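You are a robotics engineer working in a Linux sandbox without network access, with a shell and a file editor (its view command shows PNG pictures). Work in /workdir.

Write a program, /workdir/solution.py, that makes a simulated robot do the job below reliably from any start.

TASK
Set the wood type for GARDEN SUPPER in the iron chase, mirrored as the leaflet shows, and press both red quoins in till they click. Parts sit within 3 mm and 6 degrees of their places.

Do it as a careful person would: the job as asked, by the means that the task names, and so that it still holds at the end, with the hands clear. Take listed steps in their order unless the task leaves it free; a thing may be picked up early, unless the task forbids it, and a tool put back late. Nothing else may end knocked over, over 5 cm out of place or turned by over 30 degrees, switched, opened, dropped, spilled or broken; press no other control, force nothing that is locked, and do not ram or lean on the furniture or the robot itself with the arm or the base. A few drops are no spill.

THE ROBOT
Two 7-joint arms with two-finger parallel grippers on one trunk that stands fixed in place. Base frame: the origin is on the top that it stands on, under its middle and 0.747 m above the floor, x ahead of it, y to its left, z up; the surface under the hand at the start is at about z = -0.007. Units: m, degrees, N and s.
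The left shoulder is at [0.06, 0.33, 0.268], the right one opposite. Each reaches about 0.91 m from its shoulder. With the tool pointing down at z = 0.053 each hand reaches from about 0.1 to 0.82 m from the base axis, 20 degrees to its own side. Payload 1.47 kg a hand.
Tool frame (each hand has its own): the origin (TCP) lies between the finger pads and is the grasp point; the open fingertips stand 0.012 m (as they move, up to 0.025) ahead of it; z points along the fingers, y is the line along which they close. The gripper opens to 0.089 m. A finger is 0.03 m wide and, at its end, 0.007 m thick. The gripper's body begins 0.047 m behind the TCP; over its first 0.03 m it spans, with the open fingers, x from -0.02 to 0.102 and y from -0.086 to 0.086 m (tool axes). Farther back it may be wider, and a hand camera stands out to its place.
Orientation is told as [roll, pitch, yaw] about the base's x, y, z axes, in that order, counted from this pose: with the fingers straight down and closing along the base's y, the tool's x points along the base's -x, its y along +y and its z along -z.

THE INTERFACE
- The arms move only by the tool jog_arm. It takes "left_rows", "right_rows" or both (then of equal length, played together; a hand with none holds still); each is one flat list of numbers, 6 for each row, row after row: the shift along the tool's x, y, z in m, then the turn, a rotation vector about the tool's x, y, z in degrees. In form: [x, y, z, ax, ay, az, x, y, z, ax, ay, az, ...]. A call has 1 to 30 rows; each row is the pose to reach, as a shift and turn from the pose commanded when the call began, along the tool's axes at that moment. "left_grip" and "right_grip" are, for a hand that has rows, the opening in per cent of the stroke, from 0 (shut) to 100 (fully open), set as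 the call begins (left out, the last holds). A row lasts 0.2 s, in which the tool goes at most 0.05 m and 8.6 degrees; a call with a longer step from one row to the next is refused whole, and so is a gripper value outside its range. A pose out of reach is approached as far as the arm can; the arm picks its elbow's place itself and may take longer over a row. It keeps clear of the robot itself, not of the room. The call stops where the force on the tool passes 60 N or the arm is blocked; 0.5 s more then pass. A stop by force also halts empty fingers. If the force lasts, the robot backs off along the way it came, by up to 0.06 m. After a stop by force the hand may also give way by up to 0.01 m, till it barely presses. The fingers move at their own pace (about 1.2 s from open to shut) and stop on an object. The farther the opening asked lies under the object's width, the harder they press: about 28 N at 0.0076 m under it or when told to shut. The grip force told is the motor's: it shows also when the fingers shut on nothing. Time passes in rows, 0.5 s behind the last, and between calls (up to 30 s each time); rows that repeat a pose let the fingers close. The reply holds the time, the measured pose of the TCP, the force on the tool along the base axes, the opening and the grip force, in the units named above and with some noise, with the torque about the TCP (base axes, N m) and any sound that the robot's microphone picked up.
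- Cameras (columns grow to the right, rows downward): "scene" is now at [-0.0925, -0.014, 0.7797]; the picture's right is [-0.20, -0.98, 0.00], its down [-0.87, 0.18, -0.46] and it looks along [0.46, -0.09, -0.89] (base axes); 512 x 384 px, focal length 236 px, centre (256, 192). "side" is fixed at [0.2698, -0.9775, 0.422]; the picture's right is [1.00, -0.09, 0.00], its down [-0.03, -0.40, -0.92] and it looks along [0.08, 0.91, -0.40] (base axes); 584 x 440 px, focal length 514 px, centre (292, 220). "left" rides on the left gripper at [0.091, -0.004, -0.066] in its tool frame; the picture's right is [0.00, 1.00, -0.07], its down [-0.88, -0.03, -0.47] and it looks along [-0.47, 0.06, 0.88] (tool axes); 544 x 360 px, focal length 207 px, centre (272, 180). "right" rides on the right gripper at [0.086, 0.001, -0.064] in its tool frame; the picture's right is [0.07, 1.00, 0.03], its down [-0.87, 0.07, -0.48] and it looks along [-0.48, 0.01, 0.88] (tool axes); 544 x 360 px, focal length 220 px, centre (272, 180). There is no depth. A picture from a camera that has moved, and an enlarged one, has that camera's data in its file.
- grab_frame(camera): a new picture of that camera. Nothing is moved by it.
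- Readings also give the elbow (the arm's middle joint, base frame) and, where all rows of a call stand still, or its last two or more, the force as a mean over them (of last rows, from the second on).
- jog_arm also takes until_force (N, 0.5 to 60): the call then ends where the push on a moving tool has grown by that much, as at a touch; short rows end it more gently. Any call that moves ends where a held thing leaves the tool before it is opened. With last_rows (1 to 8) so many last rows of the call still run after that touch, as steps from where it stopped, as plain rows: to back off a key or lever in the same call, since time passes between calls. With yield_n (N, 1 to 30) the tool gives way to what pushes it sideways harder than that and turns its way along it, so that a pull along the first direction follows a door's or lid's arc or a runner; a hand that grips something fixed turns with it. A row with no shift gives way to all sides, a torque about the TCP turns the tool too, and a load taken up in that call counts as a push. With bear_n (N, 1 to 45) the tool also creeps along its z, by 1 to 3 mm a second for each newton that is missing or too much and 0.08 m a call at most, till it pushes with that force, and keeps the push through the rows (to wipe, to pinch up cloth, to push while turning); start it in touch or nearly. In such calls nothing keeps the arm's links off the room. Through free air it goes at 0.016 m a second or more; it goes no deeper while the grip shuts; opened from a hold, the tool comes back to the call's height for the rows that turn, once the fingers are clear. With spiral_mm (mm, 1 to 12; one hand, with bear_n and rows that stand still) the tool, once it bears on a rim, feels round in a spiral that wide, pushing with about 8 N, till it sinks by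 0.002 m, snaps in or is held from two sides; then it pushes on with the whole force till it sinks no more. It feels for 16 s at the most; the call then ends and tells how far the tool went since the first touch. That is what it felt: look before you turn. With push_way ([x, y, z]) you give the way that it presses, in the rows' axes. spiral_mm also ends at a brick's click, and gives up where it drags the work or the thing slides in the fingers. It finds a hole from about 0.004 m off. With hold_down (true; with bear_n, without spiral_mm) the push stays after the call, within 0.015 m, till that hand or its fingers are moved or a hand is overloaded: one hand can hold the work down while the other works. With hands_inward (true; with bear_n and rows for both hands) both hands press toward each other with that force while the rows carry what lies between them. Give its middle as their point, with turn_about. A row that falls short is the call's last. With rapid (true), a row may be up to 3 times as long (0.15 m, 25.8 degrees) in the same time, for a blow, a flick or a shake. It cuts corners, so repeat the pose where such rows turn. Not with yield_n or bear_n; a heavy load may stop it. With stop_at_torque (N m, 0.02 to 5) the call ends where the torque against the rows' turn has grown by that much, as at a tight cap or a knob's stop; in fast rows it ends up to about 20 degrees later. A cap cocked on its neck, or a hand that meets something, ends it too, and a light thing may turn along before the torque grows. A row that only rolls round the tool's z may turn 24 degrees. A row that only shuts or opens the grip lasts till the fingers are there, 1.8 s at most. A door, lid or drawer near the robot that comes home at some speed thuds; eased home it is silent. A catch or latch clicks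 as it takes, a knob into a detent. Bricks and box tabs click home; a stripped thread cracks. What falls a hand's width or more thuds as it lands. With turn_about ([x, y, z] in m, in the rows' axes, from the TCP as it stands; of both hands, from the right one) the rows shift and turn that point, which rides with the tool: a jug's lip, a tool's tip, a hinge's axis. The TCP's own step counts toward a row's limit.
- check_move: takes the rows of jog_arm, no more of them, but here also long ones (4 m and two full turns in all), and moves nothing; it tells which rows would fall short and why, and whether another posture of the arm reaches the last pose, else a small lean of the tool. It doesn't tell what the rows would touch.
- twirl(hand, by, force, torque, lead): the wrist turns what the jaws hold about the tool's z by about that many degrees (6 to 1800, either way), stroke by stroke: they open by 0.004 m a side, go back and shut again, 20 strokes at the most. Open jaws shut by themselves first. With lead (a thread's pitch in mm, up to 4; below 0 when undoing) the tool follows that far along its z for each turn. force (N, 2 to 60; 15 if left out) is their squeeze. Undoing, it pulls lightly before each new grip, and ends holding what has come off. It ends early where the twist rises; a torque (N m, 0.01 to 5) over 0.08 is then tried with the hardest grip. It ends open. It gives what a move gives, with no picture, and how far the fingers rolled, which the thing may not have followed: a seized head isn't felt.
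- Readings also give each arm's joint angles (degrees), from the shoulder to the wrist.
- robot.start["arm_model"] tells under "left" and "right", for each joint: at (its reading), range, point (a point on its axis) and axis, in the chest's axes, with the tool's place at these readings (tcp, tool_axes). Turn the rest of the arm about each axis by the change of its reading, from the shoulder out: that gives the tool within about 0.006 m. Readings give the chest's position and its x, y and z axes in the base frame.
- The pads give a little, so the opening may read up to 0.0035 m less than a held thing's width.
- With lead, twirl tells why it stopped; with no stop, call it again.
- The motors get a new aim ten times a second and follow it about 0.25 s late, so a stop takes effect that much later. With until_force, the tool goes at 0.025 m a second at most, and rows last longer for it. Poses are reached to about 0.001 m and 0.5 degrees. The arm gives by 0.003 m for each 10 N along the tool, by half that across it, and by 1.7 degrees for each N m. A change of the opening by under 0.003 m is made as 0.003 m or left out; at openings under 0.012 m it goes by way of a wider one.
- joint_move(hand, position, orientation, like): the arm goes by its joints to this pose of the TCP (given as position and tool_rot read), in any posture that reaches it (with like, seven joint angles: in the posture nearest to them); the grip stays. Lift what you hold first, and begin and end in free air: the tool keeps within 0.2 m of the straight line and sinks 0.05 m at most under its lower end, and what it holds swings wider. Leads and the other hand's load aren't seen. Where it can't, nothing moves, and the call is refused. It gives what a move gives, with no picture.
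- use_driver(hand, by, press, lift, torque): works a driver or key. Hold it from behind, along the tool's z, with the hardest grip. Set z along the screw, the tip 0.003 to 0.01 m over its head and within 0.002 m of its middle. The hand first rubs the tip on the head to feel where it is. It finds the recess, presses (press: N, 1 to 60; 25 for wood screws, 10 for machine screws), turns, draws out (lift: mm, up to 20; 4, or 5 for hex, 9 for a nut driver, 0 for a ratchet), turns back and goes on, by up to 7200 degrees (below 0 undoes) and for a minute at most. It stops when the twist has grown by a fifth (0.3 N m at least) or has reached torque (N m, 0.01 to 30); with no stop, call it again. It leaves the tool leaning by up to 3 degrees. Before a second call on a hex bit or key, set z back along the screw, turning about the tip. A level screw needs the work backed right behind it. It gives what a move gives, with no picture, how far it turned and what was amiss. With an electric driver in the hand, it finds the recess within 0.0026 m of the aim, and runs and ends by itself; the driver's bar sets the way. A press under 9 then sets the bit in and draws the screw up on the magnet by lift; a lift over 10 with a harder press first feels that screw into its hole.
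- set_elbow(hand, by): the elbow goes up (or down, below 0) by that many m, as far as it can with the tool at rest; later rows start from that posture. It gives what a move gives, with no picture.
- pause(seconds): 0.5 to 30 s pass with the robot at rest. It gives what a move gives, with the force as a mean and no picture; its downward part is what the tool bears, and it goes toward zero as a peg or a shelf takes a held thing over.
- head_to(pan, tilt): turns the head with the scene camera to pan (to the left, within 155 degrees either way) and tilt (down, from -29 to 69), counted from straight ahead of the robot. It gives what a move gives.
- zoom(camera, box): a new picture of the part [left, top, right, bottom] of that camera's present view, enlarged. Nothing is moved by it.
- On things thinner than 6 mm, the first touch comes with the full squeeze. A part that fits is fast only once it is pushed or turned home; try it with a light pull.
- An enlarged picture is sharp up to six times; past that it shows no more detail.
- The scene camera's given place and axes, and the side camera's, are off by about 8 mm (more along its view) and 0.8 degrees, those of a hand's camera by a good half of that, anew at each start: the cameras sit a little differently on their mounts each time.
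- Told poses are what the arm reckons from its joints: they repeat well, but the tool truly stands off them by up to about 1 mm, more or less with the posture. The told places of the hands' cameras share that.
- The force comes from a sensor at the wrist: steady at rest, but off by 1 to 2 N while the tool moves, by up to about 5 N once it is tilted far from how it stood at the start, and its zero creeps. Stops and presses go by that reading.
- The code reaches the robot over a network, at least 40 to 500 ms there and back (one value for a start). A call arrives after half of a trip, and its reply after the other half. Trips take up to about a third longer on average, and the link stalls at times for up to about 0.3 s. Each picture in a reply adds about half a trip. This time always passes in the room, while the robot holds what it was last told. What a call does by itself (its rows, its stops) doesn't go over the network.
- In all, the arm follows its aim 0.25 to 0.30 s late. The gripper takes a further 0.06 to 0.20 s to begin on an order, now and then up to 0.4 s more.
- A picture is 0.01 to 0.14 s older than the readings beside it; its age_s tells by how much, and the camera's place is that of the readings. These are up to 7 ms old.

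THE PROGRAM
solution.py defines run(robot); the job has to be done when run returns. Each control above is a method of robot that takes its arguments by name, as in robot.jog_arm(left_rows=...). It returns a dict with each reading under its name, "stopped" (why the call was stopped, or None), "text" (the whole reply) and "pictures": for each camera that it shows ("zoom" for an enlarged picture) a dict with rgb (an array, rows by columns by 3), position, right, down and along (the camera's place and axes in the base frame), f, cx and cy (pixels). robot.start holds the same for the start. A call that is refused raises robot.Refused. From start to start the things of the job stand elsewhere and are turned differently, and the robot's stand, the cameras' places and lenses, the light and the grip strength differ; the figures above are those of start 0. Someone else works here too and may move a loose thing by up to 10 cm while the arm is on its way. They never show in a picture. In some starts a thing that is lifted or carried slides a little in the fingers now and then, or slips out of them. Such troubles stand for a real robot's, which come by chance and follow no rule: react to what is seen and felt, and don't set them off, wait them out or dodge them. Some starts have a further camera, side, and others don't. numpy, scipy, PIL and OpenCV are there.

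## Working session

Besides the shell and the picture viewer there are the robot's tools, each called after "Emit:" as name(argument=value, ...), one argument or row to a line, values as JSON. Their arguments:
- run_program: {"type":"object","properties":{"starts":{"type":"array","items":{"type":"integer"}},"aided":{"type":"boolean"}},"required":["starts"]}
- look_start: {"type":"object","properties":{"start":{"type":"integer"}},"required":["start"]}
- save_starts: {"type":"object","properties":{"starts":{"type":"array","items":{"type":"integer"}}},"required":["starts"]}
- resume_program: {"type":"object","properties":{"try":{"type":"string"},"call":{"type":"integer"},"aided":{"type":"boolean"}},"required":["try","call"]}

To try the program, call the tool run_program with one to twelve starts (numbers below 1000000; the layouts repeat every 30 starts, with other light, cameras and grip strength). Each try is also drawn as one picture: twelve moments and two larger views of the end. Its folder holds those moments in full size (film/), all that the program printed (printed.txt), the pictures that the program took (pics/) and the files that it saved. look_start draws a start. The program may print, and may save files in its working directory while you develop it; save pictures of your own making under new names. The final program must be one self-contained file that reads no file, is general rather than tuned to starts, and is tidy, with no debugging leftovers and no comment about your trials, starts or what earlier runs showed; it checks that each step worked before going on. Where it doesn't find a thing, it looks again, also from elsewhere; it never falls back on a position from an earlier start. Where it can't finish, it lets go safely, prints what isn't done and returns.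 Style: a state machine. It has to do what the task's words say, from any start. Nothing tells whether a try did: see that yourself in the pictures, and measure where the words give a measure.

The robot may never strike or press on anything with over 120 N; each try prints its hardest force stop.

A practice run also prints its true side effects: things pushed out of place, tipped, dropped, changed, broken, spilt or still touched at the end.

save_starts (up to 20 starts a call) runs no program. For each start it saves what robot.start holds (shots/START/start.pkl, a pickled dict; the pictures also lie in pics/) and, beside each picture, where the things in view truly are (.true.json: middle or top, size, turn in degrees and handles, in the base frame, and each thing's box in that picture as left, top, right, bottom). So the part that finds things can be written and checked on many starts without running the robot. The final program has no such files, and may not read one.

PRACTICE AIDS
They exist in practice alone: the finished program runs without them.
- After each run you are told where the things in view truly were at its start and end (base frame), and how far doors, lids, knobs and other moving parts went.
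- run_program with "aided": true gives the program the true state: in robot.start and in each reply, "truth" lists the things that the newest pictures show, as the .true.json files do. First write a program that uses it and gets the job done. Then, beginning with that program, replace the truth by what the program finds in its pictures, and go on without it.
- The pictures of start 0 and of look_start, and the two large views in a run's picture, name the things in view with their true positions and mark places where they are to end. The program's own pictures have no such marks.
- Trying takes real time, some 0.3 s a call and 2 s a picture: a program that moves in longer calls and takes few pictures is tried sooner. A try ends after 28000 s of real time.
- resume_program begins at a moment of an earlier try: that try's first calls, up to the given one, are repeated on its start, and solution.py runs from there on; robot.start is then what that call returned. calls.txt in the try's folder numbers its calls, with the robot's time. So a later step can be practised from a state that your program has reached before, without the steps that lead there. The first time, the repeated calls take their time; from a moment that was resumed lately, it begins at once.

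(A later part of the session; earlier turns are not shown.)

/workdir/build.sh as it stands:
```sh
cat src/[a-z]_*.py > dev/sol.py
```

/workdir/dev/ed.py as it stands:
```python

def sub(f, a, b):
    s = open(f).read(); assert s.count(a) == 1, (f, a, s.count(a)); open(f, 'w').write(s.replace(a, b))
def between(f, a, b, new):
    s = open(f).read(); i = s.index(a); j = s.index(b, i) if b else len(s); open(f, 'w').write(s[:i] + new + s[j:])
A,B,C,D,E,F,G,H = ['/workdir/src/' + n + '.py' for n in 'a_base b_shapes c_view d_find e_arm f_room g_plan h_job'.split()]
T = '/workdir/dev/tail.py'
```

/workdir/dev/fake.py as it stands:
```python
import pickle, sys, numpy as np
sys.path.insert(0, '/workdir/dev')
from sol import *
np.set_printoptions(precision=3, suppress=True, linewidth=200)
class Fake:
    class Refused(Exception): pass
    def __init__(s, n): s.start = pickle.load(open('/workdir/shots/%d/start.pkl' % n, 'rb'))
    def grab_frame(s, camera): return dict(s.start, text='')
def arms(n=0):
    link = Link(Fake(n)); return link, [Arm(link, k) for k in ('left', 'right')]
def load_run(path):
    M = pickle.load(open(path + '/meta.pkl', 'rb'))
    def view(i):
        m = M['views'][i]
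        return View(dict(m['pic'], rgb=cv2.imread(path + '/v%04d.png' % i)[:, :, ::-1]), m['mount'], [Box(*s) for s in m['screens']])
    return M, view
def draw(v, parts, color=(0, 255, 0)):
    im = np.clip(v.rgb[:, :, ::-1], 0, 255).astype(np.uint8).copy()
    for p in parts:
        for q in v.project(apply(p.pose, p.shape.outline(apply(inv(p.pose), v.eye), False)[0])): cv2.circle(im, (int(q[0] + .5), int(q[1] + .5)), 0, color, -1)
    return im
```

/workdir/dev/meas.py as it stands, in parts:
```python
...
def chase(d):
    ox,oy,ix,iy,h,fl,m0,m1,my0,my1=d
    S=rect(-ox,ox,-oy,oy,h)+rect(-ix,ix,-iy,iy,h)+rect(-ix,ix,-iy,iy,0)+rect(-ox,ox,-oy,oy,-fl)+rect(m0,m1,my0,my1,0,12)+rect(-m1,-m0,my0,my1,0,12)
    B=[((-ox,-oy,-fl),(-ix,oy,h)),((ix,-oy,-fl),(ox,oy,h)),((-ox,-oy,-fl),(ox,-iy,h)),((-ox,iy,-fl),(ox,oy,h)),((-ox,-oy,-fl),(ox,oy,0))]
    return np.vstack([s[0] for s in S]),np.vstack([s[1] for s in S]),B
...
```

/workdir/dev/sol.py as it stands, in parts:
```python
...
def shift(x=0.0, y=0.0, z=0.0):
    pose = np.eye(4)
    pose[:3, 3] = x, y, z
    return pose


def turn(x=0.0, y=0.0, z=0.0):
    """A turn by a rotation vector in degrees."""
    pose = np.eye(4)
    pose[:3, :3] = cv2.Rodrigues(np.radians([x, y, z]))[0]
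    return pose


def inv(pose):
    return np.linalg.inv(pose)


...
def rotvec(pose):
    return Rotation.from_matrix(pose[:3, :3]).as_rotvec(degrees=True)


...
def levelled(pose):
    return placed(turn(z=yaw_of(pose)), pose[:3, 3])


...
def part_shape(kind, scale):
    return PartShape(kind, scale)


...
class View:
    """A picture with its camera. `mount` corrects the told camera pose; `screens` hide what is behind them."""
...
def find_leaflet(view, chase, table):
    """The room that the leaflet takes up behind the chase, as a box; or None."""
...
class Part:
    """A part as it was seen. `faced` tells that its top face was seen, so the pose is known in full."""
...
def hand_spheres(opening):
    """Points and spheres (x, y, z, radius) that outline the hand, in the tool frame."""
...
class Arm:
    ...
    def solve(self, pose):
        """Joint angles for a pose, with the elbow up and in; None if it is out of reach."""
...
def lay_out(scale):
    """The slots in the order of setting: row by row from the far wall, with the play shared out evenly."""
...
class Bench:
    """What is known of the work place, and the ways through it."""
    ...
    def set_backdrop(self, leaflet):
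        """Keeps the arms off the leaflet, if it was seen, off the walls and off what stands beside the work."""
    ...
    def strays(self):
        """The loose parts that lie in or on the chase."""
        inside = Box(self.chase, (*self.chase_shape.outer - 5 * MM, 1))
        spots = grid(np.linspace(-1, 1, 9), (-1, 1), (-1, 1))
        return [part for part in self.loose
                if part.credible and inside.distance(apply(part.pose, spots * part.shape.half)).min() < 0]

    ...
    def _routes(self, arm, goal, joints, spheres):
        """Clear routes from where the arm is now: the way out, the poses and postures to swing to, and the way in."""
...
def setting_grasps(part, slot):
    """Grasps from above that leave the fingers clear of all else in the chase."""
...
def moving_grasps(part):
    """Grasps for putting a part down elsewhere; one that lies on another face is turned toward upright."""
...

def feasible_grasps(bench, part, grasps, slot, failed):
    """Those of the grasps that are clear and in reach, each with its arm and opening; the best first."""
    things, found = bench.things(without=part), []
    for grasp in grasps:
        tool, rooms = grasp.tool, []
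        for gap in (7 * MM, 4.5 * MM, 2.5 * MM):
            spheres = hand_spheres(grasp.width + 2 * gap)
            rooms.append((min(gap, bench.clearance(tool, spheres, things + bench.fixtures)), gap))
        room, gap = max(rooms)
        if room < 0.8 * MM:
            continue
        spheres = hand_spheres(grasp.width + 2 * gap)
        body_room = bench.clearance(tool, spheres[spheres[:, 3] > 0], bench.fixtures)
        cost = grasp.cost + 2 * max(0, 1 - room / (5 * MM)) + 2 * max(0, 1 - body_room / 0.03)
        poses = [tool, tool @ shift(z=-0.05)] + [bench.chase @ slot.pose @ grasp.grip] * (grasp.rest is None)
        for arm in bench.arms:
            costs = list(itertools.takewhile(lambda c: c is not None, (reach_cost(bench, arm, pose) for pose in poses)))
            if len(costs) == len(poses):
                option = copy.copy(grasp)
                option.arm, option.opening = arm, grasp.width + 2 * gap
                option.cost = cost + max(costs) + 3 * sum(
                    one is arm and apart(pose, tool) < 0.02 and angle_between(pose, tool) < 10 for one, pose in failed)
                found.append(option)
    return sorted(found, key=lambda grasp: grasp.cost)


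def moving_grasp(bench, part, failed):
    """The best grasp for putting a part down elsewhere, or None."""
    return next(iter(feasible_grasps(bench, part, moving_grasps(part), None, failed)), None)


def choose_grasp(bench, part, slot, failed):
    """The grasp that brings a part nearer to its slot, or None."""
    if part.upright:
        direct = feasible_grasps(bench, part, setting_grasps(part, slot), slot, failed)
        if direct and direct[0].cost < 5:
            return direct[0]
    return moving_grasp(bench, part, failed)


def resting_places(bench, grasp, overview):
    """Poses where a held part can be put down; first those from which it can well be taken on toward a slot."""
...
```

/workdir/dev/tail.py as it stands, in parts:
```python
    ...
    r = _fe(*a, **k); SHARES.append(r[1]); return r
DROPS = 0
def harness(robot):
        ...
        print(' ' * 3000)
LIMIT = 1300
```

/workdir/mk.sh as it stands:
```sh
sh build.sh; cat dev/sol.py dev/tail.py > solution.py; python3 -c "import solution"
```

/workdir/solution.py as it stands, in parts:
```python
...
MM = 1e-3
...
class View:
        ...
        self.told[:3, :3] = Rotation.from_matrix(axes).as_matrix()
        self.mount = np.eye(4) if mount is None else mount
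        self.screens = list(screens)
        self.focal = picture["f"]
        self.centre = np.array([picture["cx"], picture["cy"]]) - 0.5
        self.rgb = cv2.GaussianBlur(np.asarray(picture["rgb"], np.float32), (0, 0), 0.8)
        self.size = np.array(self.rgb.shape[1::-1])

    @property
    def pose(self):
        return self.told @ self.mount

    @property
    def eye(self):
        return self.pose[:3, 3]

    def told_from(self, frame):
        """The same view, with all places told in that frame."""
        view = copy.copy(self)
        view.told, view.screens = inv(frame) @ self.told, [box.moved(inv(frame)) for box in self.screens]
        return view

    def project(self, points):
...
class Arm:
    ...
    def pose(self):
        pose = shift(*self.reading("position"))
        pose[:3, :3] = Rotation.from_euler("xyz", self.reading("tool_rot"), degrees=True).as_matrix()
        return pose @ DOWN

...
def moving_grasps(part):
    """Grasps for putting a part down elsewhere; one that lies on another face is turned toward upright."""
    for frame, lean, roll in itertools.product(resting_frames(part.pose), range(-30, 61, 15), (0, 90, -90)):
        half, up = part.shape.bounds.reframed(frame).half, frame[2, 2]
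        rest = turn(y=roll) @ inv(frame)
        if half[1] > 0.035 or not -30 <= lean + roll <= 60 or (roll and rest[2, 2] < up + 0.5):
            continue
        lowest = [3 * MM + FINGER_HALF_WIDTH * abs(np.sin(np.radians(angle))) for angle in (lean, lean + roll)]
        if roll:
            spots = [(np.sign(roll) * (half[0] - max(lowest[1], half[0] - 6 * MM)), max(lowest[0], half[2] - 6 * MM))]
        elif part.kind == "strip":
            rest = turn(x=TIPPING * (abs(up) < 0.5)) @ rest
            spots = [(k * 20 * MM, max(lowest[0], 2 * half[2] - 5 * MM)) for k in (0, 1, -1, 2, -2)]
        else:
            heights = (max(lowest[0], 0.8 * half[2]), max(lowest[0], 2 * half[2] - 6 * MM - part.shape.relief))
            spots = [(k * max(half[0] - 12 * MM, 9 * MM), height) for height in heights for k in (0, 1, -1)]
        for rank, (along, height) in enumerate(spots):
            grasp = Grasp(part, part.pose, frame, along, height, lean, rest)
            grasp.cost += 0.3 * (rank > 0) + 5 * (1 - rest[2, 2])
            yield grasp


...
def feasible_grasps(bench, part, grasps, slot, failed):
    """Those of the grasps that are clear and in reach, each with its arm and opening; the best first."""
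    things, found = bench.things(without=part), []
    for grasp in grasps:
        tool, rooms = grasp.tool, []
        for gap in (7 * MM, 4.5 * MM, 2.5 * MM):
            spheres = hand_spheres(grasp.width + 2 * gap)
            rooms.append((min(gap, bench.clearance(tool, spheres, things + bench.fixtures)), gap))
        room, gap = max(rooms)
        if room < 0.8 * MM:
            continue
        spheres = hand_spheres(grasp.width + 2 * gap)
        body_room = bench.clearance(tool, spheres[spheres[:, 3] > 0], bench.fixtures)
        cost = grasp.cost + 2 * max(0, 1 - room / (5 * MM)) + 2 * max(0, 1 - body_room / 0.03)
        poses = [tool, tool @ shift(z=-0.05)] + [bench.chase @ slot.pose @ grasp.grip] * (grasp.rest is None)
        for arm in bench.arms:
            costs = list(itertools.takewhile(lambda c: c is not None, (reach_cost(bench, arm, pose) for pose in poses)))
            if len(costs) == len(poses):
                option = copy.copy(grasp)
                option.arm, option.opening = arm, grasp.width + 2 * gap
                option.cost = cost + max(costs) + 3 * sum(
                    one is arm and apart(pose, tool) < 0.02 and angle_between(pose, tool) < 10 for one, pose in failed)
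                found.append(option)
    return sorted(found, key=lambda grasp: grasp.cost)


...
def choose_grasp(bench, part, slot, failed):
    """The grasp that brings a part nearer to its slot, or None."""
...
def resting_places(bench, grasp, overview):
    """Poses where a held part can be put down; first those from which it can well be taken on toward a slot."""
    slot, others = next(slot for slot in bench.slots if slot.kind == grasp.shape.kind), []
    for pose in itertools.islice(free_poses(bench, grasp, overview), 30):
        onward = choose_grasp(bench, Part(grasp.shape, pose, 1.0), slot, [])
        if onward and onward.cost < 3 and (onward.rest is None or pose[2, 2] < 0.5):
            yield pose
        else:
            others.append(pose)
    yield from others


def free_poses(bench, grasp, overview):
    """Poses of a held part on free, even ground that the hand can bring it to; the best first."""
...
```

```bash
cd /workdir; cat > /tmp/e.py <<'E'
import sys; sys.path.insert(0,'/workdir/dev')
from ed import *
sub(G,"[bench.chase @ slot.pose @ grasp.grip] * (grasp.rest is None)","([bench.chase @ slot.pose @ grasp.grip] if slot else [])")
sub(G,"def feasible_grasps(bench, part, grasps, slot, failed):","def feasible_grasps(bench, part, grasps, failed, slot=None):")
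sub(G,"moving_grasps(part), None, failed)","moving_grasps(part), failed)")
sub(G,"setting_grasps(part, slot), slot, failed)","setting_grasps(part, slot), failed, slot)")
E
python3 /tmp/e.py; sh mk.sh; cat > dev/smoke.py <<'E'
import sys; sys.path.insert(0,'/workdir/dev')
from fake import *
import time
np.set_printoptions(precision=0)
link,A=arms(2); b=Bench(A); b.chase=shift(.372,-.066,.008)@turn(z=-85); b.table=-.001; b.slots=lay_out(1.0)
v=View(Fake(2).start['pictures']['scene']); b.set_backdrop(find_leaflet(v,b.chase,b.table))
for s in b.slots[:9]: s.filled=s.pose
def test(name,kind,pose):
    t=time.time(); p=Part(part_shape(kind,1.0),pose,1); b.loose=[p]
    g=moving_grasp(b,p,[]); print(name,len(b.strays()),end=' ')
    if g is None: print(None); return
    b.loose=[]; r=next(resting_places(b,g,v),None)
    print(g.arm.name,'%.1f'%g.cost,None if r is None else (r[:3,3]*1e3,rotvec(inv(levelled(r))@r)), end=' ')
    if r is not None:
        goal=shift(z=.035)@r@g.grip; print(len(list(b._routes(g.arm,goal,g.arm.solve(goal),hand_spheres(g.width)))),end=' ')
    print('%.1fs'%(time.time()-t))
test('edge strip','strip',shift(.3,-.3,.007)@turn(z=30)@turn(x=90))
test('strip on type','strip',b.chase@shift(0,.03,.03)@turn(z=30))
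test('edge strip in chase','strip',b.chase@shift(0,-.04,.007)@turn(x=90))
test('E in chase','E',b.chase@shift(0,-.03,.0105)@turn(z=30))
test('E corner','E',b.chase@shift(.06,-.055,.0105))
test('E side corner','E',b.chase@shift(.058,-.055,.010)@turn(y=90))
test('E by leaf','E',b.chase@shift(-.04,-.011,.010)@turn(y=90))
test('E by leaf and wall','E',b.chase@shift(-.06,-.011,.010)@turn(y=90))
test('daisy side','daisy',b.chase@shift(.035,.012,.010)@turn(x=90))
test('leaf side','leaf',b.chase@shift(.043,.015,.010)@turn(x=90))
test('leaf down','leaf',b.chase@shift(-.04,-.006,.013)@turn(x=180))
E
python3 dev/smoke.py
```

```text
edge strip 0 right 2.1 (array([ 420., -266.,   14.]), array([42.,  0.,  0.])) 4 22.7s
strip on type 1 right 0.9 (array([ 420., -266.,    5.]), array([0., 0., 0.])) 4 1.5s
edge strip in chase 1 right 2.0 (array([ 440., -326.,   14.]), array([42., -0., -0.])) 4 22.8s
E in chase 1 right 0.8 (array([ 440., -266.,    9.]), array([0., 0., 0.])) 4 2.0s
E corner 1 right 0.9 (array([ 440., -266.,    9.]), array([ 0.,  0., -0.])) 4 1.1s
E side corner 1 right 6.8 (array([ 440., -266.,    9.]), array([ 24.,  88., -24.])) 4 10.4s
E by leaf 1 right 6.1 (array([ 440., -286.,    9.]), array([-69.,  69.,  69.])) 4 5.6s
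E by leaf and wall 1 right 7.2 (array([ 440., -286.,    9.]), array([-69.,  69.,  69.])) 4 5.6s
daisy side 1 right 8.9 (array([ 440., -266.,    9.]), array([90.,  0.,  0.])) 4 3.3s
leaf side 1 None
leaf down 1 right 11.1 (array([ 440., -266.,   12.]), array([180.,   0.,   0.])) 4 68.2s
```

```bash
cd /workdir; cat > /tmp/e.py <<'E'
import sys; sys.path.insert(0,'/workdir/dev')
from ed import *
sub(G,"2 * half[2] - 6 * MM - part.shape.relief))","2 * half[2] - 5.5 * MM - part.shape.relief * (up > 0.5)))")
sub(G,"grasp.cost += 0.3 * (rank > 0) + 5 * (1 - rest[2, 2])","grasp.cost += 0.3 * (rank > 0)")
sub(G,"return sorted(found, key=lambda grasp: grasp.cost)","return sorted(found, key=lambda grasp: grasp.cost - 5 * grasp.progress)")
sub(G,'''    @property
    def load(self):''','''    @property
    def progress(self):
        """How the part ends up: -1 upside down, 0 on its side, 1 upright, 2 in its slot."""
        return 2 if self.rest is None else self.rest[2, 2]

    @property
    def load(self):''')
between(G,"    for pose in itertools.islice(free_poses","            yield pose\n        else",'''    for pose in itertools.islice(free_poses(bench, grasp, overview), 24):
        part = Part(grasp.shape, levelled(pose) if slot.kind == "strip" else pose, 1.0)
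        onward = choose_grasp(bench, part, slot, [])
        if onward and onward.cost < 3 and onward.progress > part.pose[2, 2] + 0.5:
''')
E
python3 /tmp/e.py; sh mk.sh; python3 dev/smoke.py | cut -c1-150;  sed -i 's/^DROPS = 0/DROPS = 4/; s/^LIMIT = 1300/LIMIT = 1700/' solution.py
```

```text
edge strip 0 right 0.9 (array([ 420., -266.,   14.]), array([42.,  0.,  0.])) 4 1.6s
strip on type 1 right 0.9 (array([ 420., -266.,    5.]), array([0., 0., 0.])) 4 1.5s
edge strip in chase 1 right 0.8 (array([ 440., -326.,   14.]), array([42., -0., -0.])) 4 1.5s
E in chase 1 right 0.8 (array([ 440., -266.,    9.]), array([0., 0., 0.])) 4 2.1s
E corner 1 right 0.9 (array([ 440., -266.,    9.]), array([ 0.,  0., -0.])) 4 1.1s
E side corner 1 right 0.9 (array([ 440., -286.,    9.]), array([-69.,  69.,  69.])) 4 5.7s
E by leaf 1 right 1.1 (array([ 440., -286.,    9.]), array([-69.,  69.,  69.])) 4 5.7s
E by leaf and wall 1 right 1.2 (array([ 440., -286.,    9.]), array([-69.,  69.,  69.])) 4 5.5s
daisy side 1 right 2.3 (array([ 440., -266.,    9.]), array([90.,  0.,  0.])) 4 3.3s
leaf side 1 None
leaf down 1 right 1.1 (array([ 440., -266.,   12.]), array([180.,   0.,   0.])) 4 3.2s
```

Emit:
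run_program(
  starts=[4,6,10,14,18,25],
  aided=true,
)

```text
start 4: the program ran to its end; ended at 2250 s after 1212 calls; force stops 0; side effects: none; picture: runs/022_start4/film.png
truly, at the start (base frame, m): iron chase middle [0.31, -0.004, 0.0], turned -88.0 degrees; letter g block middle [0.306, 0.237, 0.007], turned -59.0 degrees; letter a block middle [0.135, -0.064, 0.002], turned -12.0 degrees; letter r block middle [0.175, 0.344, 0.007], turned 59.0 degrees; letter d block middle [0.337, 0.118, 0.002], turned 96.0 degrees; letter e block middle [0.245, -0.304, 0.007], turned 128.0 degrees; letter n block middle [0.224, 0.147, 0.002], turned 144.0 degrees; spacing strip middle [0.297, -0.245, 0.002], turned -55.0 degrees; leaf block middle [0.292, 0.437, 0.007], turned -83.0 degrees; daisy block middle [0.475, -0.024, 0.002], turned -168.0 degrees; leaf block middle [0.392, 0.407, 0.007], turned 61.0 degrees; spacing strip middle [0.386, -0.331, 0.002], turned -94.0 degrees; letter s block middle [0.357, 0.257, 0.007], turned 139.0 degrees; letter u block middle [0.068, 0.202, 0.002], turned -107.0 degrees; letter p block middle [0.343, 0.349, 0.007], turned -91.0 degrees; letter p block middle [0.197, 0.402, 0.007], turned -11.0 degrees
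truly, at the end (base frame, m): iron chase middle [0.31, -0.004, 0.0], turned -88.0 degrees; letter g block middle [0.368, -0.059, 0.011], turned -88.0 degrees; letter a block middle [0.367, -0.035, 0.011], turned -88.0 degrees; letter r block middle [0.175, 0.344, 0.007], turned 59.0 degrees; letter d block middle [0.366, 0.012, 0.011], turned -88.0 degrees; letter e block middle [0.284, -0.057, 0.009], turned -81.0 degrees; letter n block middle [0.364, 0.056, 0.011], turned -88.0 degrees; spacing strip middle [0.16, 0.037, -0.004], turned -90.0 degrees; leaf block middle [0.322, 0.04, 0.011], turned 92.0 degrees; daisy block middle [0.325, -0.003, 0.011], turned 92.0 degrees; leaf block middle [0.325, -0.045, 0.011], turned 92.0 degrees; spacing strip middle [0.375, 0.005, 0.028], turned 58.0 degrees; letter s block middle [0.357, 0.257, 0.007], turned 139.0 degrees; letter u block middle [0.068, 0.202, 0.002], turned -107.0 degrees; letter p block middle [0.343, 0.349, 0.007], turned -91.0 degrees; letter p block middle [0.197, 0.402, 0.007], turned -11.0 degrees

start 6: the program ran to its end; ended at 2446 s after 1335 calls; force stops 0; side effects: none; picture: runs/022_start6/film.png
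truly, at the start (base frame, m): iron chase middle [0.34, 0.071, 0.005], turned -92.0 degrees; letter g block middle [0.17, 0.127, 0.007], turned -153.0 degrees; letter a block middle [0.392, 0.301, 0.013], turned -82.0 degrees; letter r block middle [0.27, -0.232, 0.013], turned -108.0 degrees; letter d block middle [0.264, 0.226, 0.013], turned -69.0 degrees; letter e block middle [0.32, 0.421, 0.013], turned 119.0 degrees; letter n block middle [0.427, 0.246, 0.013], turned 56.0 degrees; spacing strip middle [0.354, -0.186, 0.008], turned 77.0 degrees; leaf block middle [0.259, 0.305, 0.013], turned -180.0 degrees; daisy block middle [0.134, 0.0, 0.007], turned 126.0 degrees; leaf block middle [0.491, 0.101, 0.007], turned 47.0 degrees; spacing strip middle [0.389, -0.058, 0.002], turned 178.0 degrees; letter s block middle [0.166, -0.306, 0.013], turned -126.0 degrees; letter u block middle [0.356, 0.443, 0.013], turned -143.0 degrees; letter p block middle [0.183, -0.075, 0.011], turned 50.0 degrees; letter p block middle [0.117, 0.099, 0.007], turned -74.0 degrees
truly, at the end (base frame, m): iron chase middle [0.341, 0.071, 0.005], turned -92.0 degrees; letter g block middle [0.391, 0.014, 0.016], turned -92.0 degrees; letter a block middle [0.392, 0.037, 0.016], turned -93.0 degrees; letter r block middle [0.323, 0.127, 0.016], turned -93.0 degrees; letter d block middle [0.394, 0.082, 0.016], turned -93.0 degrees; letter e block middle [0.395, 0.102, 0.016], turned -93.0 degrees; letter n block middle [0.396, 0.123, 0.016], turned -93.0 degrees; spacing strip middle [0.373, 0.069, 0.01], turned -93.0 degrees; leaf block middle [0.359, 0.111, 0.016], turned 87.0 degrees; daisy block middle [0.357, 0.071, 0.016], turned -93.0 degrees; leaf block middle [0.355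, 0.032, 0.016], turned 88.0 degrees; spacing strip middle [0.3, 0.074, 0.01], turned 87.0 degrees; letter s block middle [0.318, 0.017, 0.016], turned -93.0 degrees; letter u block middle [0.319, 0.04, 0.016], turned -93.0 degrees; letter p block middle [0.321, 0.087, 0.016], turned -93.0 degrees; letter p block middle [0.32, 0.064, 0.016], turned -93.0 degrees

start 10: the program ran to its end; ended at 1826 s after 895 calls; force stops 0; side effects: none; picture: runs/022_start10/film.png
truly, at the start (base frame, m): iron chase middle [0.304, 0.088, 0.002], turned -95.0 degrees; letter g block middle [0.155, 0.023, 0.004], turned -103.0 degrees; letter a block middle [0.477, -0.011, 0.004], turned -98.0 degrees; letter r block middle [0.174, 0.199, 0.004], turned -81.0 degrees; letter d block middle [0.228, 0.265, 0.01], turned 38.0 degrees; letter e block middle [0.17, -0.044, 0.004], turned 152.0 degrees; letter n block middle [-0.008, 0.143, 0.004], turned -100.0 degrees; spacing strip middle [0.337, -0.156, 0.004], turned -50.0 degrees; leaf block middle [0.489, 0.126, 0.004], turned 97.0 degrees; daisy block middle [0.44, 0.056, 0.004], turned -123.0 degrees; leaf block middle [0.253, 0.452, 0.01], turned 33.0 degrees; spacing strip middle [0.454, -0.249, 0.004], turned -84.0 degrees; letter s block middle [0.339, 0.381, 0.01], turned 122.0 degrees; letter u block middle [0.193, 0.402, 0.01], turned 20.0 degrees; letter p block middle [0.276, -0.352, 0.004], turned -154.0 degrees; letter p block middle [0.352, 0.335, 0.01], turned 7.0 degrees
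truly, at the end (base frame, m): iron chase middle [0.304, 0.088, 0.002], turned -95.0 degrees; letter g block middle [0.357, 0.022, 0.014], turned -95.0 degrees; letter a block middle [0.36, 0.048, 0.014], turned -95.0 degrees; letter r block middle [0.283, 0.152, 0.014], turned -95.0 degrees; letter d block middle [0.364, 0.097, 0.014], turned -95.0 degrees; letter e block middle [0.281, 0.13, 0.014], turned -95.0 degrees; letter n block middle [0.369, 0.143, 0.014], turned -95.0 degrees; spacing strip middle [0.305, 0.088, 0.008], turned 85.0 degrees; leaf block middle [0.327, 0.131, 0.014], turned -95.0 degrees; daisy block middle [0.322, 0.087, 0.014], turned 85.0 degrees; leaf block middle [0.318, 0.042, 0.014], turned -95.0 degrees; spacing strip middle [0.34, 0.084, 0.008], turned 85.0 degrees; letter s block middle [0.339, 0.381, 0.01], turned 122.0 degrees; letter u block middle [0.168, 0.073, 0.008], turned 159.0 degrees; letter p block middle [0.276, 0.081, 0.014], turned -95.0 degrees; letter p block middle [0.279, 0.107, 0.014], turned -95.0 degrees

start 14: the program ran to its end; ended at 3674 s after 1701 calls; force stops 0; side effects: none; picture: runs/022_start14/film.png
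truly, at the start (base frame, m): iron chase middle [0.326, -0.019, 0.006], turned -81.0 degrees; letter g block middle [0.136, 0.067, 0.008], turned -34.0 degrees; letter a block middle [0.438, 0.319, 0.014], turned 27.0 degrees; letter r block middle [0.353, 0.333, 0.014], turned 53.0 degrees; letter d block middle [0.403, 0.361, 0.014], turned -32.0 degrees; letter e block middle [0.344, 0.286, 0.014], turned -8.0 degrees; letter n block middle [0.482, 0.334, 0.014], turned -99.0 degrees; spacing strip middle [0.378, -0.222, 0.009], turned 97.0 degrees; leaf block middle [0.182, 0.232, 0.014], turned -72.0 degrees; daisy block middle [0.3, -0.364, 0.014], turned -152.0 degrees; leaf block middle [0.465, 0.117, 0.008], turned 101.0 degrees; spacing strip middle [0.187, -0.06, 0.003], turned -85.0 degrees; letter s block middle [0.502, -0.268, 0.014], turned -161.0 degrees; letter u block middle [0.415, -0.18, 0.014], turned -8.0 degrees; letter p block middle [0.237, 0.326, 0.014], turned 59.0 degrees; letter p block middle [0.087, 0.005, 0.008], turned -37.0 degrees
truly, at the end (base frame, m): iron chase middle [0.326, -0.019, 0.006], turned -81.0 degrees; letter g block middle [0.386, -0.064, 0.016], turned -81.0 degrees; letter a block middle [0.383, -0.041, 0.016], turned -81.0 degrees; letter r block middle [0.402, 0.162, 0.008], turned -150.0 degrees; letter d block middle [0.376, 0.003, 0.016], turned -81.0 degrees; letter e block middle [0.345, 0.284, 0.014], turned -7.0 degrees; letter n block middle [0.37, 0.043, 0.016], turned -81.0 degrees; spacing strip middle [0.378, -0.222, 0.009], turned 97.0 degrees; leaf block middle [0.336, 0.024, 0.016], turned -81.0 degrees; daisy block middle [0.342, -0.016, 0.016], turned 99.0 degrees; leaf block middle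 [0.348, -0.056, 0.016], turned -81.0 degrees; spacing strip middle [0.358, -0.013, 0.011], turned 99.0 degrees; letter s block middle [0.502, -0.268, 0.014], turned -161.0 degrees; letter u block middle [0.415, -0.18, 0.014], turned -8.0 degrees; letter p block middle [0.239, 0.323, 0.014], turned 60.0 degrees; letter p block middle [0.087, 0.005, 0.008], turned -37.0 degrees

start 18: the program ran to its end; ended at 1588 s after 730 calls; force stops 0; side effects: none; picture: runs/022_start18/film.png
truly, at the start (base frame, m): iron chase middle [0.32, -0.078, 0.006], turned -100.0 degrees; letter g block middle [0.188, 0.076, 0.015], turned 50.0 degrees; letter a block middle [0.259, 0.277, 0.015], turned 4.0 degrees; letter r block middle [0.289, -0.307, 0.015], turned -70.0 degrees; letter d block middle [0.224, -0.477, 0.015], turned -104.0 degrees; letter e block middle [0.469, -0.181, 0.008], turned -36.0 degrees; letter n block middle [0.134, 0.226, 0.008], turned -154.0 degrees; spacing strip middle [0.361, -0.328, 0.009], turned 72.0 degrees; leaf block middle [0.435, 0.249, 0.015], turned -160.0 degrees; daisy block middle [0.382, 0.119, 0.015], turned 12.0 degrees; leaf block middle [0.427, -0.361, 0.015], turned 171.0 degrees; spacing strip middle [0.171, -0.375, 0.003], turned 90.0 degrees; letter s block middle [0.358, 0.189, 0.015], turned 21.0 degrees; letter u block middle [0.206, 0.262, 0.015], turned -142.0 degrees; letter p block middle [0.252, 0.108, 0.015], turned -110.0 degrees; letter p block middle [0.479, -0.064, 0.008], turned 148.0 degrees
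truly, at the end (base frame, m): iron chase middle [0.32, -0.078, 0.006], turned -100.0 degrees; letter g block middle [0.366, -0.146, 0.018], turned -100.0 degrees; letter a block middle [0.369, -0.121, 0.018], turned -100.0 degrees; letter r block middle [0.374, -0.096, 0.018], turned -100.0 degrees; letter d block middle [0.378, -0.072, 0.018], turned -100.0 degrees; letter e block middle [0.381, -0.05, 0.018], turned -100.0 degrees; letter n block middle [0.386, -0.028, 0.018], turned -100.0 degrees; spacing strip middle [0.421, -0.287, 0.009], turned 180.0 degrees; leaf block middle [0.435, 0.249, 0.015], turned -160.0 degrees; daisy block middle [0.382, 0.119, 0.015], turned 12.0 degrees; leaf block middle [0.428, -0.358, 0.015], turned 170.0 degrees; spacing strip middle [0.171, -0.375, 0.003], turned 90.0 degrees; letter s block middle [0.358, 0.189, 0.015], turned 21.0 degrees; letter u block middle [0.206, 0.262, 0.015], turned -142.0 degrees; letter p block middle [0.252, 0.108, 0.015], turned -110.0 degrees; letter p block middle [0.479, -0.064, 0.008], turned 148.0 degrees

start 25: the program ran to its end; ended at 2007 s after 883 calls; force stops 0; side effects: none; picture: runs/022_start25/film.png
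truly, at the start (base frame, m): iron chase middle [0.295, -0.136, 0.003], turned -97.0 degrees; letter g block middle [0.477, -0.043, 0.012], turned -38.0 degrees; letter a block middle [0.445, -0.251, 0.005], turned -168.0 degrees; letter r block middle [0.238, 0.056, 0.012], turned 180.0 degrees; letter d block middle [0.518, -0.003, 0.012], turned 27.0 degrees; letter e block middle [0.502, -0.242, 0.005], turned -125.0 degrees; letter n block middle [0.085, -0.16, 0.005], turned 172.0 degrees; spacing strip middle [0.351, -0.417, 0.006], turned 82.0 degrees; leaf block middle [0.176, -0.543, 0.012], turned 125.0 degrees; daisy block middle [0.409, 0.071, 0.012], turned 113.0 degrees; leaf block middle [0.42, 0.151, 0.012], turned 98.0 degrees; spacing strip middle [0.342, -0.273, 0.0], turned 173.0 degrees; letter s block middle [0.417, -0.468, 0.012], turned 50.0 degrees; letter u block middle [0.287, -0.388, 0.012], turned -15.0 degrees; letter p block middle [0.537, 0.15, 0.012], turned 175.0 degrees; letter p block middle [0.244, 0.155, 0.012], turned -142.0 degrees
truly, at the end (base frame, m): iron chase middle [0.295, -0.136, 0.003], turned -97.0 degrees; letter g block middle [0.343, -0.198, 0.014], turned -97.0 degrees; letter a block middle [0.346, -0.174, 0.014], turned -97.0 degrees; letter r block middle [0.24, 0.024, 0.012], turned -157.0 degrees; letter d block middle [0.352, -0.128, 0.014], turned -97.0 degrees; letter e block middle [0.502, -0.242, 0.005], turned -125.0 degrees; letter n block middle [0.357, -0.085, 0.014], turned -97.0 degrees; spacing strip middle [0.44, -0.364, 0.006], turned -34.0 degrees; leaf block middle [0.43, -0.385, 0.017], turned 57.0 degrees; daisy block middle [0.308, -0.136, 0.014], turned 84.0 degrees; leaf block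 middle [0.313, -0.095, 0.014], turned 83.0 degrees; spacing strip middle [0.329, -0.139, 0.009], turned -97.0 degrees; letter s block middle [0.417, -0.468, 0.012], turned 50.0 degrees; letter u block middle [0.287, -0.388, 0.012], turned -15.0 degrees; letter p block middle [0.537, 0.15, 0.012], turned 175.0 degrees; letter p block middle [0.244, 0.155, 0.012], turned -142.0 degrees
```

```bash
cd /workdir; cat > lg.sh <<'E'
# condensed log: hides routine lines
grep -v '^\s*$' $1/printed.txt | grep -Ev '  chase True|  leave |  slide True|sits .* True|grip True|pick .* cost [012]\.[0-9] lean [0-9]+ .*carry|REFUSED|  swing |LOOK.*tilt[0-9] |LOOK.*tilt0|LOOK.*tilt1[0-9] |REVIEW|RECOVER|  push |PUT_ASIDE| cal |survey|SHORT|  around |PRESS_Q|heard: snap' | sed 's/; the commanded pose.*//; s/(row \([0-9]\), place \([0-9]\))/\1.\2/' | awk '{k=$2 $3; if ($2=="tumbled" && $NF=="None") k="tn"; else if ($2!="NOGO") k=NR; if (k==last) {n++; next} if (n) print "   ... +" n; n=0; last=k; print}' | cut -c1-${2:-125}
E
for s in 4 6 10; do echo == $s; sh lg.sh runs/022_start$s | head -60; done
```

```text
== 4
93|188   DROP E 1.2 [ 54.7 -11.   85. ]
110|230   tumbled [299.5 -54.4   5.1] E 0.53 [280 -63  10] yaw93 tilt173 UNFACED err[-0.2  0.7 -4.3] y-180 T59
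110|230 LOOK E 1.2 -> E 0.53 [280 -63  10] yaw93 tilt173 UNFACED err[-0.2  0.7 -4.3] y-180 T59
110|230   CHECK_ROW
126|266   pick left cost 0.8 lean 15 open 7.0 w 30.0/29.9 -> put_aside
214|421   HEARD heard: thud
228|446   tumbled [135.3 -64.9   5.1] A 0.92 [76 -3  3] yaw76 tilt179 UNFACED
228|446 LOOK A 1.5 -> A 0.92 [76 -3  3] yaw76 tilt179 UNFACED
234|459   pick left cost 2.2 lean 30 open 7.0 w 24.8/25.0 -> put_aside
266|519   tumbled [160.4 -24.1   5.4] A 0.85 [161 -24   5] yaw-59 tilt90 err[ 0.5 -0.1 -0.2] y1 T90
266|519 LOOK A 1.5 -> A 0.85 [161 -24   5] yaw-59 tilt90 err[ 0.5 -0.1 -0.2] y1 T90
276|542   pick right cost 2.6 lean 30 open 7.0 w 24.8/25.0 -> put_aside
279|549   UNFOLD [ 58.1 -20.1  23.4 171.8 -65.3  16.2 -67.7] [ 57.7 -28.2  23.9 164.  -65.7  16.2 -67.2]
340|646 LOOK strip 2.1 -> strip 0.81 [ 393 -119    1] yaw51 tilt6
349|671   DROP strip 2.1 [164.5 140.3  48.5]
372|728   pick right cost 4.1 lean 45 open 2.5 w 14.0/14.0 -> put_aside
454|871   DROP daisy 3.2 [-21.8 -39.2  85.4]
467|897   pick left cost 1.0 lean 9 open 4.5 w 20.0/20.0 -> put_aside
479|916   CHECK_ROW
519|983   STOP joint_move stopped (left hand): the held thing left the tool
519|983   NOGO left [368.2 -62.1  84.6] [ 37.9  10.1   0.1 126.4  -4.8  45.8 119.1] [ 53.6  18.1   0.  118.7  -7.2  45.6 143.
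519|983   DROP leaf 3.3 [-53.6 121.1 104. ]
536|1020   tumbled [436.6  65.    5.1] None
536|1020 LOOK leaf 3.3 -> None
536|1020   CHECK_ROW
577|1092   DROP strip 4.1 [ 8.1 50.7 77.2]
590|1140   CHECK_ROW
612|1183   lower False [  7. -21.  10.] [  6.9 -21.1  23.7] [0.2 0.1 0.1]
612|1183   BACK_OUT
625|1208   CHECK_ROW
646|1248   lower False [  7. -21.  10.] [  7.  -21.1  22.1] [-0.2  0.2  0.5]
646|1248   BACK_OUT
659|1270   CHECK_ROW
680|1306   lower False [  7. -21.  10.] [  7.2 -20.7  22.7] [ 0.1 -0.1  0.8]
680|1306   BACK_OUT
693|1326   CHECK_ROW
714|1366   lower False [  7. -21.  10.] [  6.5 -21.1  16.1] [-0.1  0.   1.3]
714|1366   BACK_OUT
727|1386   CHECK_ROW
748|1426   lower False [  7. -21.  10.] [  6.4 -20.5  16. ] [-0.1  0.2  1.2]
748|1426   BACK_OUT
761|1447   CHECK_ROW
782|1487   lower False [  7. -21.  10.] [  6.4 -20.7  16.2] [ 0.6 -0.4  1.3]
782|1487   BACK_OUT
795|1507   CHECK_ROW
816|1547   lower False [  7. -21.  10.] [  6.1 -20.2  15.8] [ 0.2 -0.3  1.2]
816|1547   BACK_OUT
829|1566   CHECK_ROW
850|1606   lower False [  7. -21.  10.] [  6.9 -20.7  16.2] [ 0.5 -0.1  1.6]
850|1606   BACK_OUT
863|1626   CHECK_ROW
884|1666   lower False [  7. -21.  10.] [  6.3 -20.3  15.7] [0.6 0.1 0.9]
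884|1666   BACK_OUT
897|1686   CHECK_ROW
918|1725   lower False [  7. -21.  10.] [  6.4 -20.9  15.7] [ 0.4 -0.4  1.2]
918|1725   BACK_OUT
931|1746   CHECK_ROW
952|1784   lower False [  7. -21.  10.] [  6.9 -20.4  16.2] [ 0.6 -0.5  1.6]
952|1784   BACK_OUT
965|1806   CHECK_ROW
== 6
85|163   pick left cost 0.5 lean 0 open 7.0 w 18.5/18.7 -> put_aside
128|238   DROP D 1.3 [-20.4   1.1  82. ]
142|264   pick left cost 1.0 lean 0 open 7.0 w 27.9/28.0 -> put_aside
154|280   CHECK_ROW
191|337   DROP R 1.4 [ 6.2 62.  82.9]
208|378   tumbled [408.   64.2  11.7] R 0.99 [465  47   7] yaw-95 tilt91 UNFACED
208|378 LOOK R 1.4 -> R 0.99 [465  47   7] yaw-95 tilt91 UNFACED
208|378   CHECK_ROW
227|419   tumbled [464.9  47.5   7.3] R 0.92 [465  48   7] yaw-25 tilt90 UNFACED
227|419 LOOK R 1.4 -> R 0.92 [465  48   7] yaw-25 tilt90 UNFACED
233|432   pick left cost 2.3 lean 30 open 7.0 w 27.9/28.0 -> put_aside
259|485   tumbled [439.6 231.5  15. ] R 0.97 [440 231  15] yaw120 tilt180 UNFACED
259|485 LOOK R 1.4 -> R 0.97 [440 231  15] yaw120 tilt180 UNFACED
265|500   pick left cost 1.5 lean 30 open 7.0 w 27.9/28.0 -> put_aside
288|542   tumbled [440.3 371.4  13.2] R 0.91 [440 371  14] yaw141 tilt89 UNFACED
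288|542 LOOK R 1.4 -> R 0.91 [440 371  14] yaw141 tilt89 UNFACED
295|558   pick left cost 1.5 lean 29 open 7.0 w 27.9/28.0 -> put_aside
361|663   DROP G 1.6 [20.2  0.1 83.7]
378|716   tumbled [335.1  52.9  11.7] G 0.81 [337  42  15] yaw-32 tilt1 err[-1.   0.5  0.4] y0 T0
384|731   pick right cost 0.9 lean 1 open 7.0 w 27.9/28.0 -> put_aside
396|747   CHECK_ROW
437|820   DROP strip 2.1 [298.2 153.3  47.5]
522|975   pick right cost 1.0 lean 9 open 7.0 w 88.9/18.7 -> inspect
721|1322   DROP U 5.5 [-47.9  23.7  85.3]
728|1329 LOOK U 5.5 -> U 0.88 [371 126  36] yaw-93 tilt39 err[0.5 0.6 0. ] y-1 T39
734|1356   pick left cost 1.1 lean 39 open 7.0 w 24.4/24.3 -> put_aside
746|1372   CHECK_ROW
784|1438   pick right cost 1.9 lean 30 open 7.0 w 88.9/28.0 -> inspect
796|1460   pick right cost 2.0 lean 60 open 7.0 w 20.9/20.7 -> put_aside
873|1589 LOOK strip 6.1 -> None
877|1606 LOOK strip 6.1 -> strip 0.54 [365 552   9] yaw17 tilt89
886|1624   pick left cost 0.7 lean 6 open 7.0 w 88.4/11.2 -> inspect
893|1634 LOOK strip 6.1 -> None
910|1682 LOOK strip 6.1 -> None
920|1707 LOOK strip 6.1 -> None
925|1721 LOOK strip 6.1 -> strip 0.75 [ 479 -159    9] yaw9 tilt90 err[-0.1  0.7  0.4] y-0 T90
931|1734   pick right cost 2.0 lean 30 open 7.0 w 11.2/11.2 -> put_aside
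951|1772   pick right cost 0.9 lean 0 open 7.0 w 11.2/13.1 -> put_aside
965|1791 LOOK strip 6.1 -> strip 0.98 [ 317 -162    9] yaw30 tilt90 err[-0.8  0.8  0.3] y-0 T90
971|1806   pick right cost 0.6 lean 0 open 7.0 w 11.2/11.2 -> put_aside
985|1829 LOOK strip 6.1 -> strip 0.85 [ 301 -136   10] yaw0 tilt90 err[0.5 0.2 1. ] y0 T90
991|1845   pick right cost 0.6 lean 0 open 7.0 w 11.2/11.2 -> put_aside
1011|1880   pick right cost 0.9 lean 0 open 7.0 w 11.2/13.1 -> put_aside
1027|1906 LOOK strip 6.1 -> strip 0.97 [ 300 -122    9] yaw0 tilt90 err[-0.4 -0.1 -0.1] y0 T90
1035|1922   pick right cost 0.6 lean 0 open 7.0 w 11.2/11.2 -> put_aside
1049|1944 LOOK strip 6.1 -> strip 0.87 [ 300 -133   10] yaw-0 tilt90 err[-0.8  0.   0.8] y-0 T90
1055|1960   pick right cost 0.6 lean 0 open 7.0 w 11.2/11.2 -> put_aside
1075|1994   pick right cost 0.9 lean 0 open 7.0 w 11.2/13.1 -> put_aside
1099|2040   pick right cost 0.9 lean 0 open 7.0 w 11.2/13.1 -> put_aside
1125|2088   pick right cost 0.9 lean 4 open 7.0 w 88.9/13.1 -> inspect
1129|2091 LOOK strip 6.1 -> strip 1.00 [181  12   3] yaw-61 tilt90 err[-0.6  0.3 -0.2] y1 T90
1135|2109   pick right cost 0.7 lean 0 open 7.0 w 11.2/11.2 -> put_aside
1151|2134 LOOK strip 6.1 -> strip 0.86 [186  16   3] yaw120 tilt90 err[-1.1 -0.4  0.3] y0 T90
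1157|2149   pick right cost 1.0 lean 0 open 7.0 w 11.2/11.2 -> put_aside
1177|2192   STOP jog_arm stopped in row 3 (right hand): the held thing left the tool
1235|2296   STOP jog_arm stopped in row 1 (right hand): the held thing left the tool
1252|2320   lower True [0.  0.6 4. ] [-0.3  0.2  4. ] [-2.8  1.3 -0.8]
Done: the type is set and both quoins have clicked.
real 2550 cpu 474 set 20
== 10
56|117   NOGO left [-116.4  150.8   67.1] [  60.5   -9.5    5.1  157.5   20.6   58.9 -159.6] [147.2  -3.6   0.  151.2 -18.3  
   ... +1
57|122   NOGO right [-111.6  150.    72.1] [-15.8 -39.9   0.2 123.1   0.   96.8 -15.9] [120.   30.3   0.  103.5 -28.5  65.2 1
   ... +1
58|124   NOGO left [-51.9 166.  167.2] [-15.4 -39.8  -0.1 122.9  -0.1  97.  -15.3] [153.3 -43.4   0.  164.4 -25.3  77.8 132.9
   ... +2
63|139   NOGO right [-115.1  149.6   75.1] [-15.8 -39.9   0.2 123.1   0.   96.8 -15.9] [120.4  30.2   0.  103.  -28.2  65.8 1
   ... +1
64|140   NOGO left [-55.7 165.8 167.2] [-15.9 -39.9   0.3 123.    0.   96.7 -15.8] [153.7 -42.4   0.  163.9 -25.2  77.5 133.4
69|154   NOGO right [-64.8 190.5  90.5] [-15.8 -39.9   0.1 123.1   0.   96.8 -15.9] [ 103.5   22.2    0.   111.9    0.    46.
   ... +2
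70|156   NOGO left [-116.2  117.4   65.1] [-15.6 -39.7   0.1 122.8  -0.1  96.9 -15.6] [142.5  -0.2   0.  147.7 -20.9  58.8 15
80|175   tumbled [-10.7 142.8   4.1] N 0.86 [ -7 143   3] yaw-100 tilt0 err[ 0.6 -0.   0.6] y0 T0
84|190   NOGO left [ -8.7 138.2  78.8] [  -0.2  -23.1    0.   149.9    0.2   53.3 -163.9] [ 126.7  -47.3  -25.   179.1  -25.3
84|190   pick left cost 2.1 lean 0 open 7.0 w 88.8/31.3 -> inspect
86|192   NOGO left [-117.1  150.3   69.4] [  64.4  -10.1    1.1  157.7   19.8   59.1 -159.1] [147.2  -3.9   0.  151.  -18.2  
   ... +1
87|197   NOGO right [-112.2  149.5   74.4] [-15.9 -39.7   0.2 122.9   0.   96.9 -15.9] [120.1  30.    0.  103.5 -28.4  65.5 1
   ... +1
88|198   NOGO left [-52.4 165.9 167.2] [-14.9 -39.9  -0.5 122.9  -0.2  96.9 -15.3] [153.4 -43.3   0.  164.4 -25.3  77.8 133. 
93|212   NOGO right [-61.5 190.7  90.5] [-15.9 -39.7   0.2 122.9   0.   96.9 -15.9] [ 103.1   22.1    0.   112.     0.    45.
   ... +2
94|214   NOGO left [-113.   117.4   65.2] [-15.9 -39.5   0.1 122.7   0.2  97.1 -15.9] [142.1  -0.6   0.  148.2 -21.1  58.7 15
104|235   tumbled [ -7.4 143.    3.3] N 0.86 [ -8 143   3] yaw-100 tilt0 err[ 0.2 -0.2  0.3] y0 T0
104|235   NOGO left [-44.8 149.5  73.2] [ 45.5 -50.7  24.8 167.2  41.2  79.4  44.8] [141.3 -18.5   0.  165.  -26.8  57.4 -29.
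104|235   pick left cost 1.5 lean 30 open 7.0 w 88.8/25.5 -> inspect
106|245   NOGO left [-117.4  150.3   69.2] [  65.   -10.     0.5  157.6   19.8   59.1 -158.8] [147.2  -3.8   0.  150.9 -18.2 
   ... +1
107|250   NOGO right [-112.5  149.5   74.2] [-16.1 -39.7   0.4 122.8   0.2  96.9 -15.9] [120.2  30.1   0.  103.4 -28.4  65.5 
   ... +1
108|251   NOGO left [-52.8 165.8 167.2] [-15.5 -39.6  -0.1 122.7  -0.1  97.  -15.5] [153.4 -43.1   0.  164.3 -25.3  77.7 133.
113|266   NOGO right [-61.9 190.5  90.5] [-16.1 -39.7   0.4 122.8   0.2  96.9 -15.9] [ 103.2   22.     0.   112.     0.    45
   ... +2
114|268   NOGO left [-113.3  117.3   65.2] [-16.  -39.8   0.1 122.9   0.2  96.8 -15.7] [142.1  -0.5   0.  148.1 -21.   58.7 1
124|288   tumbled [ -7.8 142.8   3.1] N 0.85 [ -8 143   3] yaw-101 tilt1 err[ 0.2 -0.1 -0.1] y-1 T0
128|301   NOGO left [ -8.6 136.9  78. ] [   1.8  -23.    -1.7  149.9   -0.9   53.2 -166.7] [ 126.3  -45.6  -25.   178.4  -23.
128|301   pick left cost 4.9 lean 1 open 7.0 w 88.8/31.3 -> inspect
130|304   NOGO left [-117.3  151.3   68.7] [  64.2   -9.9    1.6  157.5   19.9   59.1 -158.7] [147.4  -3.9   0.  151.1 -18.1 
   ... +1
131|309   NOGO right [-112.4  150.5   73.7] [-16.  -39.7   0.2 122.8   0.1  96.9 -15.9] [120.1  30.3   0.  103.2 -28.4  65.5 
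   ... +1
132|310   NOGO left [-52.8 165.9 167.2] [-15.5 -39.9  -0.1 123.   -0.1  96.8 -15.5] [153.4 -43.1   0.  164.3 -25.3  77.7 133.
137|325   NOGO right [-61.9 190.6  90.5] [-16.  -39.7   0.2 122.9   0.1  96.9 -15.9] [ 103.2   22.1    0.   112.     0.    45
   ... +2
138|326   NOGO left [-113.3  117.4   65.2] [-15.8 -39.9   0.1 123.1   0.   96.8 -15.8] [142.2  -0.5   0.  148.1 -21.   58.7 1
148|346   tumbled [ -7.8 142.9   2.6] N 0.80 [ -8 143   2] yaw-101 tilt1 err[-0.3  0.1 -0.7] y-1 T0
148|346   NOGO left [-45.8 150.   71.9] [ 45.7 -50.4  25.  167.   41.2  79.3  45.1] [141.7 -17.9   0.  164.8 -27.   57.4 149.
148|346   pick left cost 1.5 lean 31 open 7.0 w 88.8/25.5 -> inspect
150|355   NOGO left [-117.6  152.3   68.2] [  65.3   -9.7    0.3  157.5   20.1   58.9 -159. ] [147.5  -3.8   0.  151.1 -18.1 
   ... +1
151|360   NOGO right [-112.8  151.5   73.2] [-16.  -39.8   0.3 122.8   0.1  97.1 -15.7] [120.1  30.5   0.  103.  -28.4  65.5 
   ... +1
152|362   NOGO left [-53.3 166.1 167.2] [-16.  -40.    0.3 123.1   0.1  96.7 -16. ] [153.5 -43.    0.  164.2 -25.3  77.7 133.
157|376   NOGO right [-62.4 190.9  90.5] [-16.  -39.8   0.3 122.8   0.1  97.1 -15.7] [ 103.2   22.1    0.   111.9    0.    46
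   ... +2
158|377   NOGO left [-113.8  117.6   65.2] [-15.6 -40.   -0.1 123.    0.1  96.8 -15.8] [142.2  -0.5   0.  148.1 -21.   58.7 1
168|399   tumbled [ -8.3 143.1   2.1] N 0.85 [ -8 143   3] yaw-100 tilt0 err[ 0.4 -0.2  0.3] y-0 T0
168|399   NOGO left [-27.1 145.9  80.7] [ 45.6 -51.1  25.2 167.2  41.3  79.5  45.4] [127.4 -35.9   0.  174.2 -17.5  50.3 -50.
168|399   pick left cost 1.8 lean 15 open 7.0 w 88.8/25.5 -> inspect
170|409   NOGO left [-117.2  151.    69.2] [  65.1  -10.     0.3  157.5   19.9   59.2 -158.8] [147.3  -3.9   0.  151.  -18.2 
```

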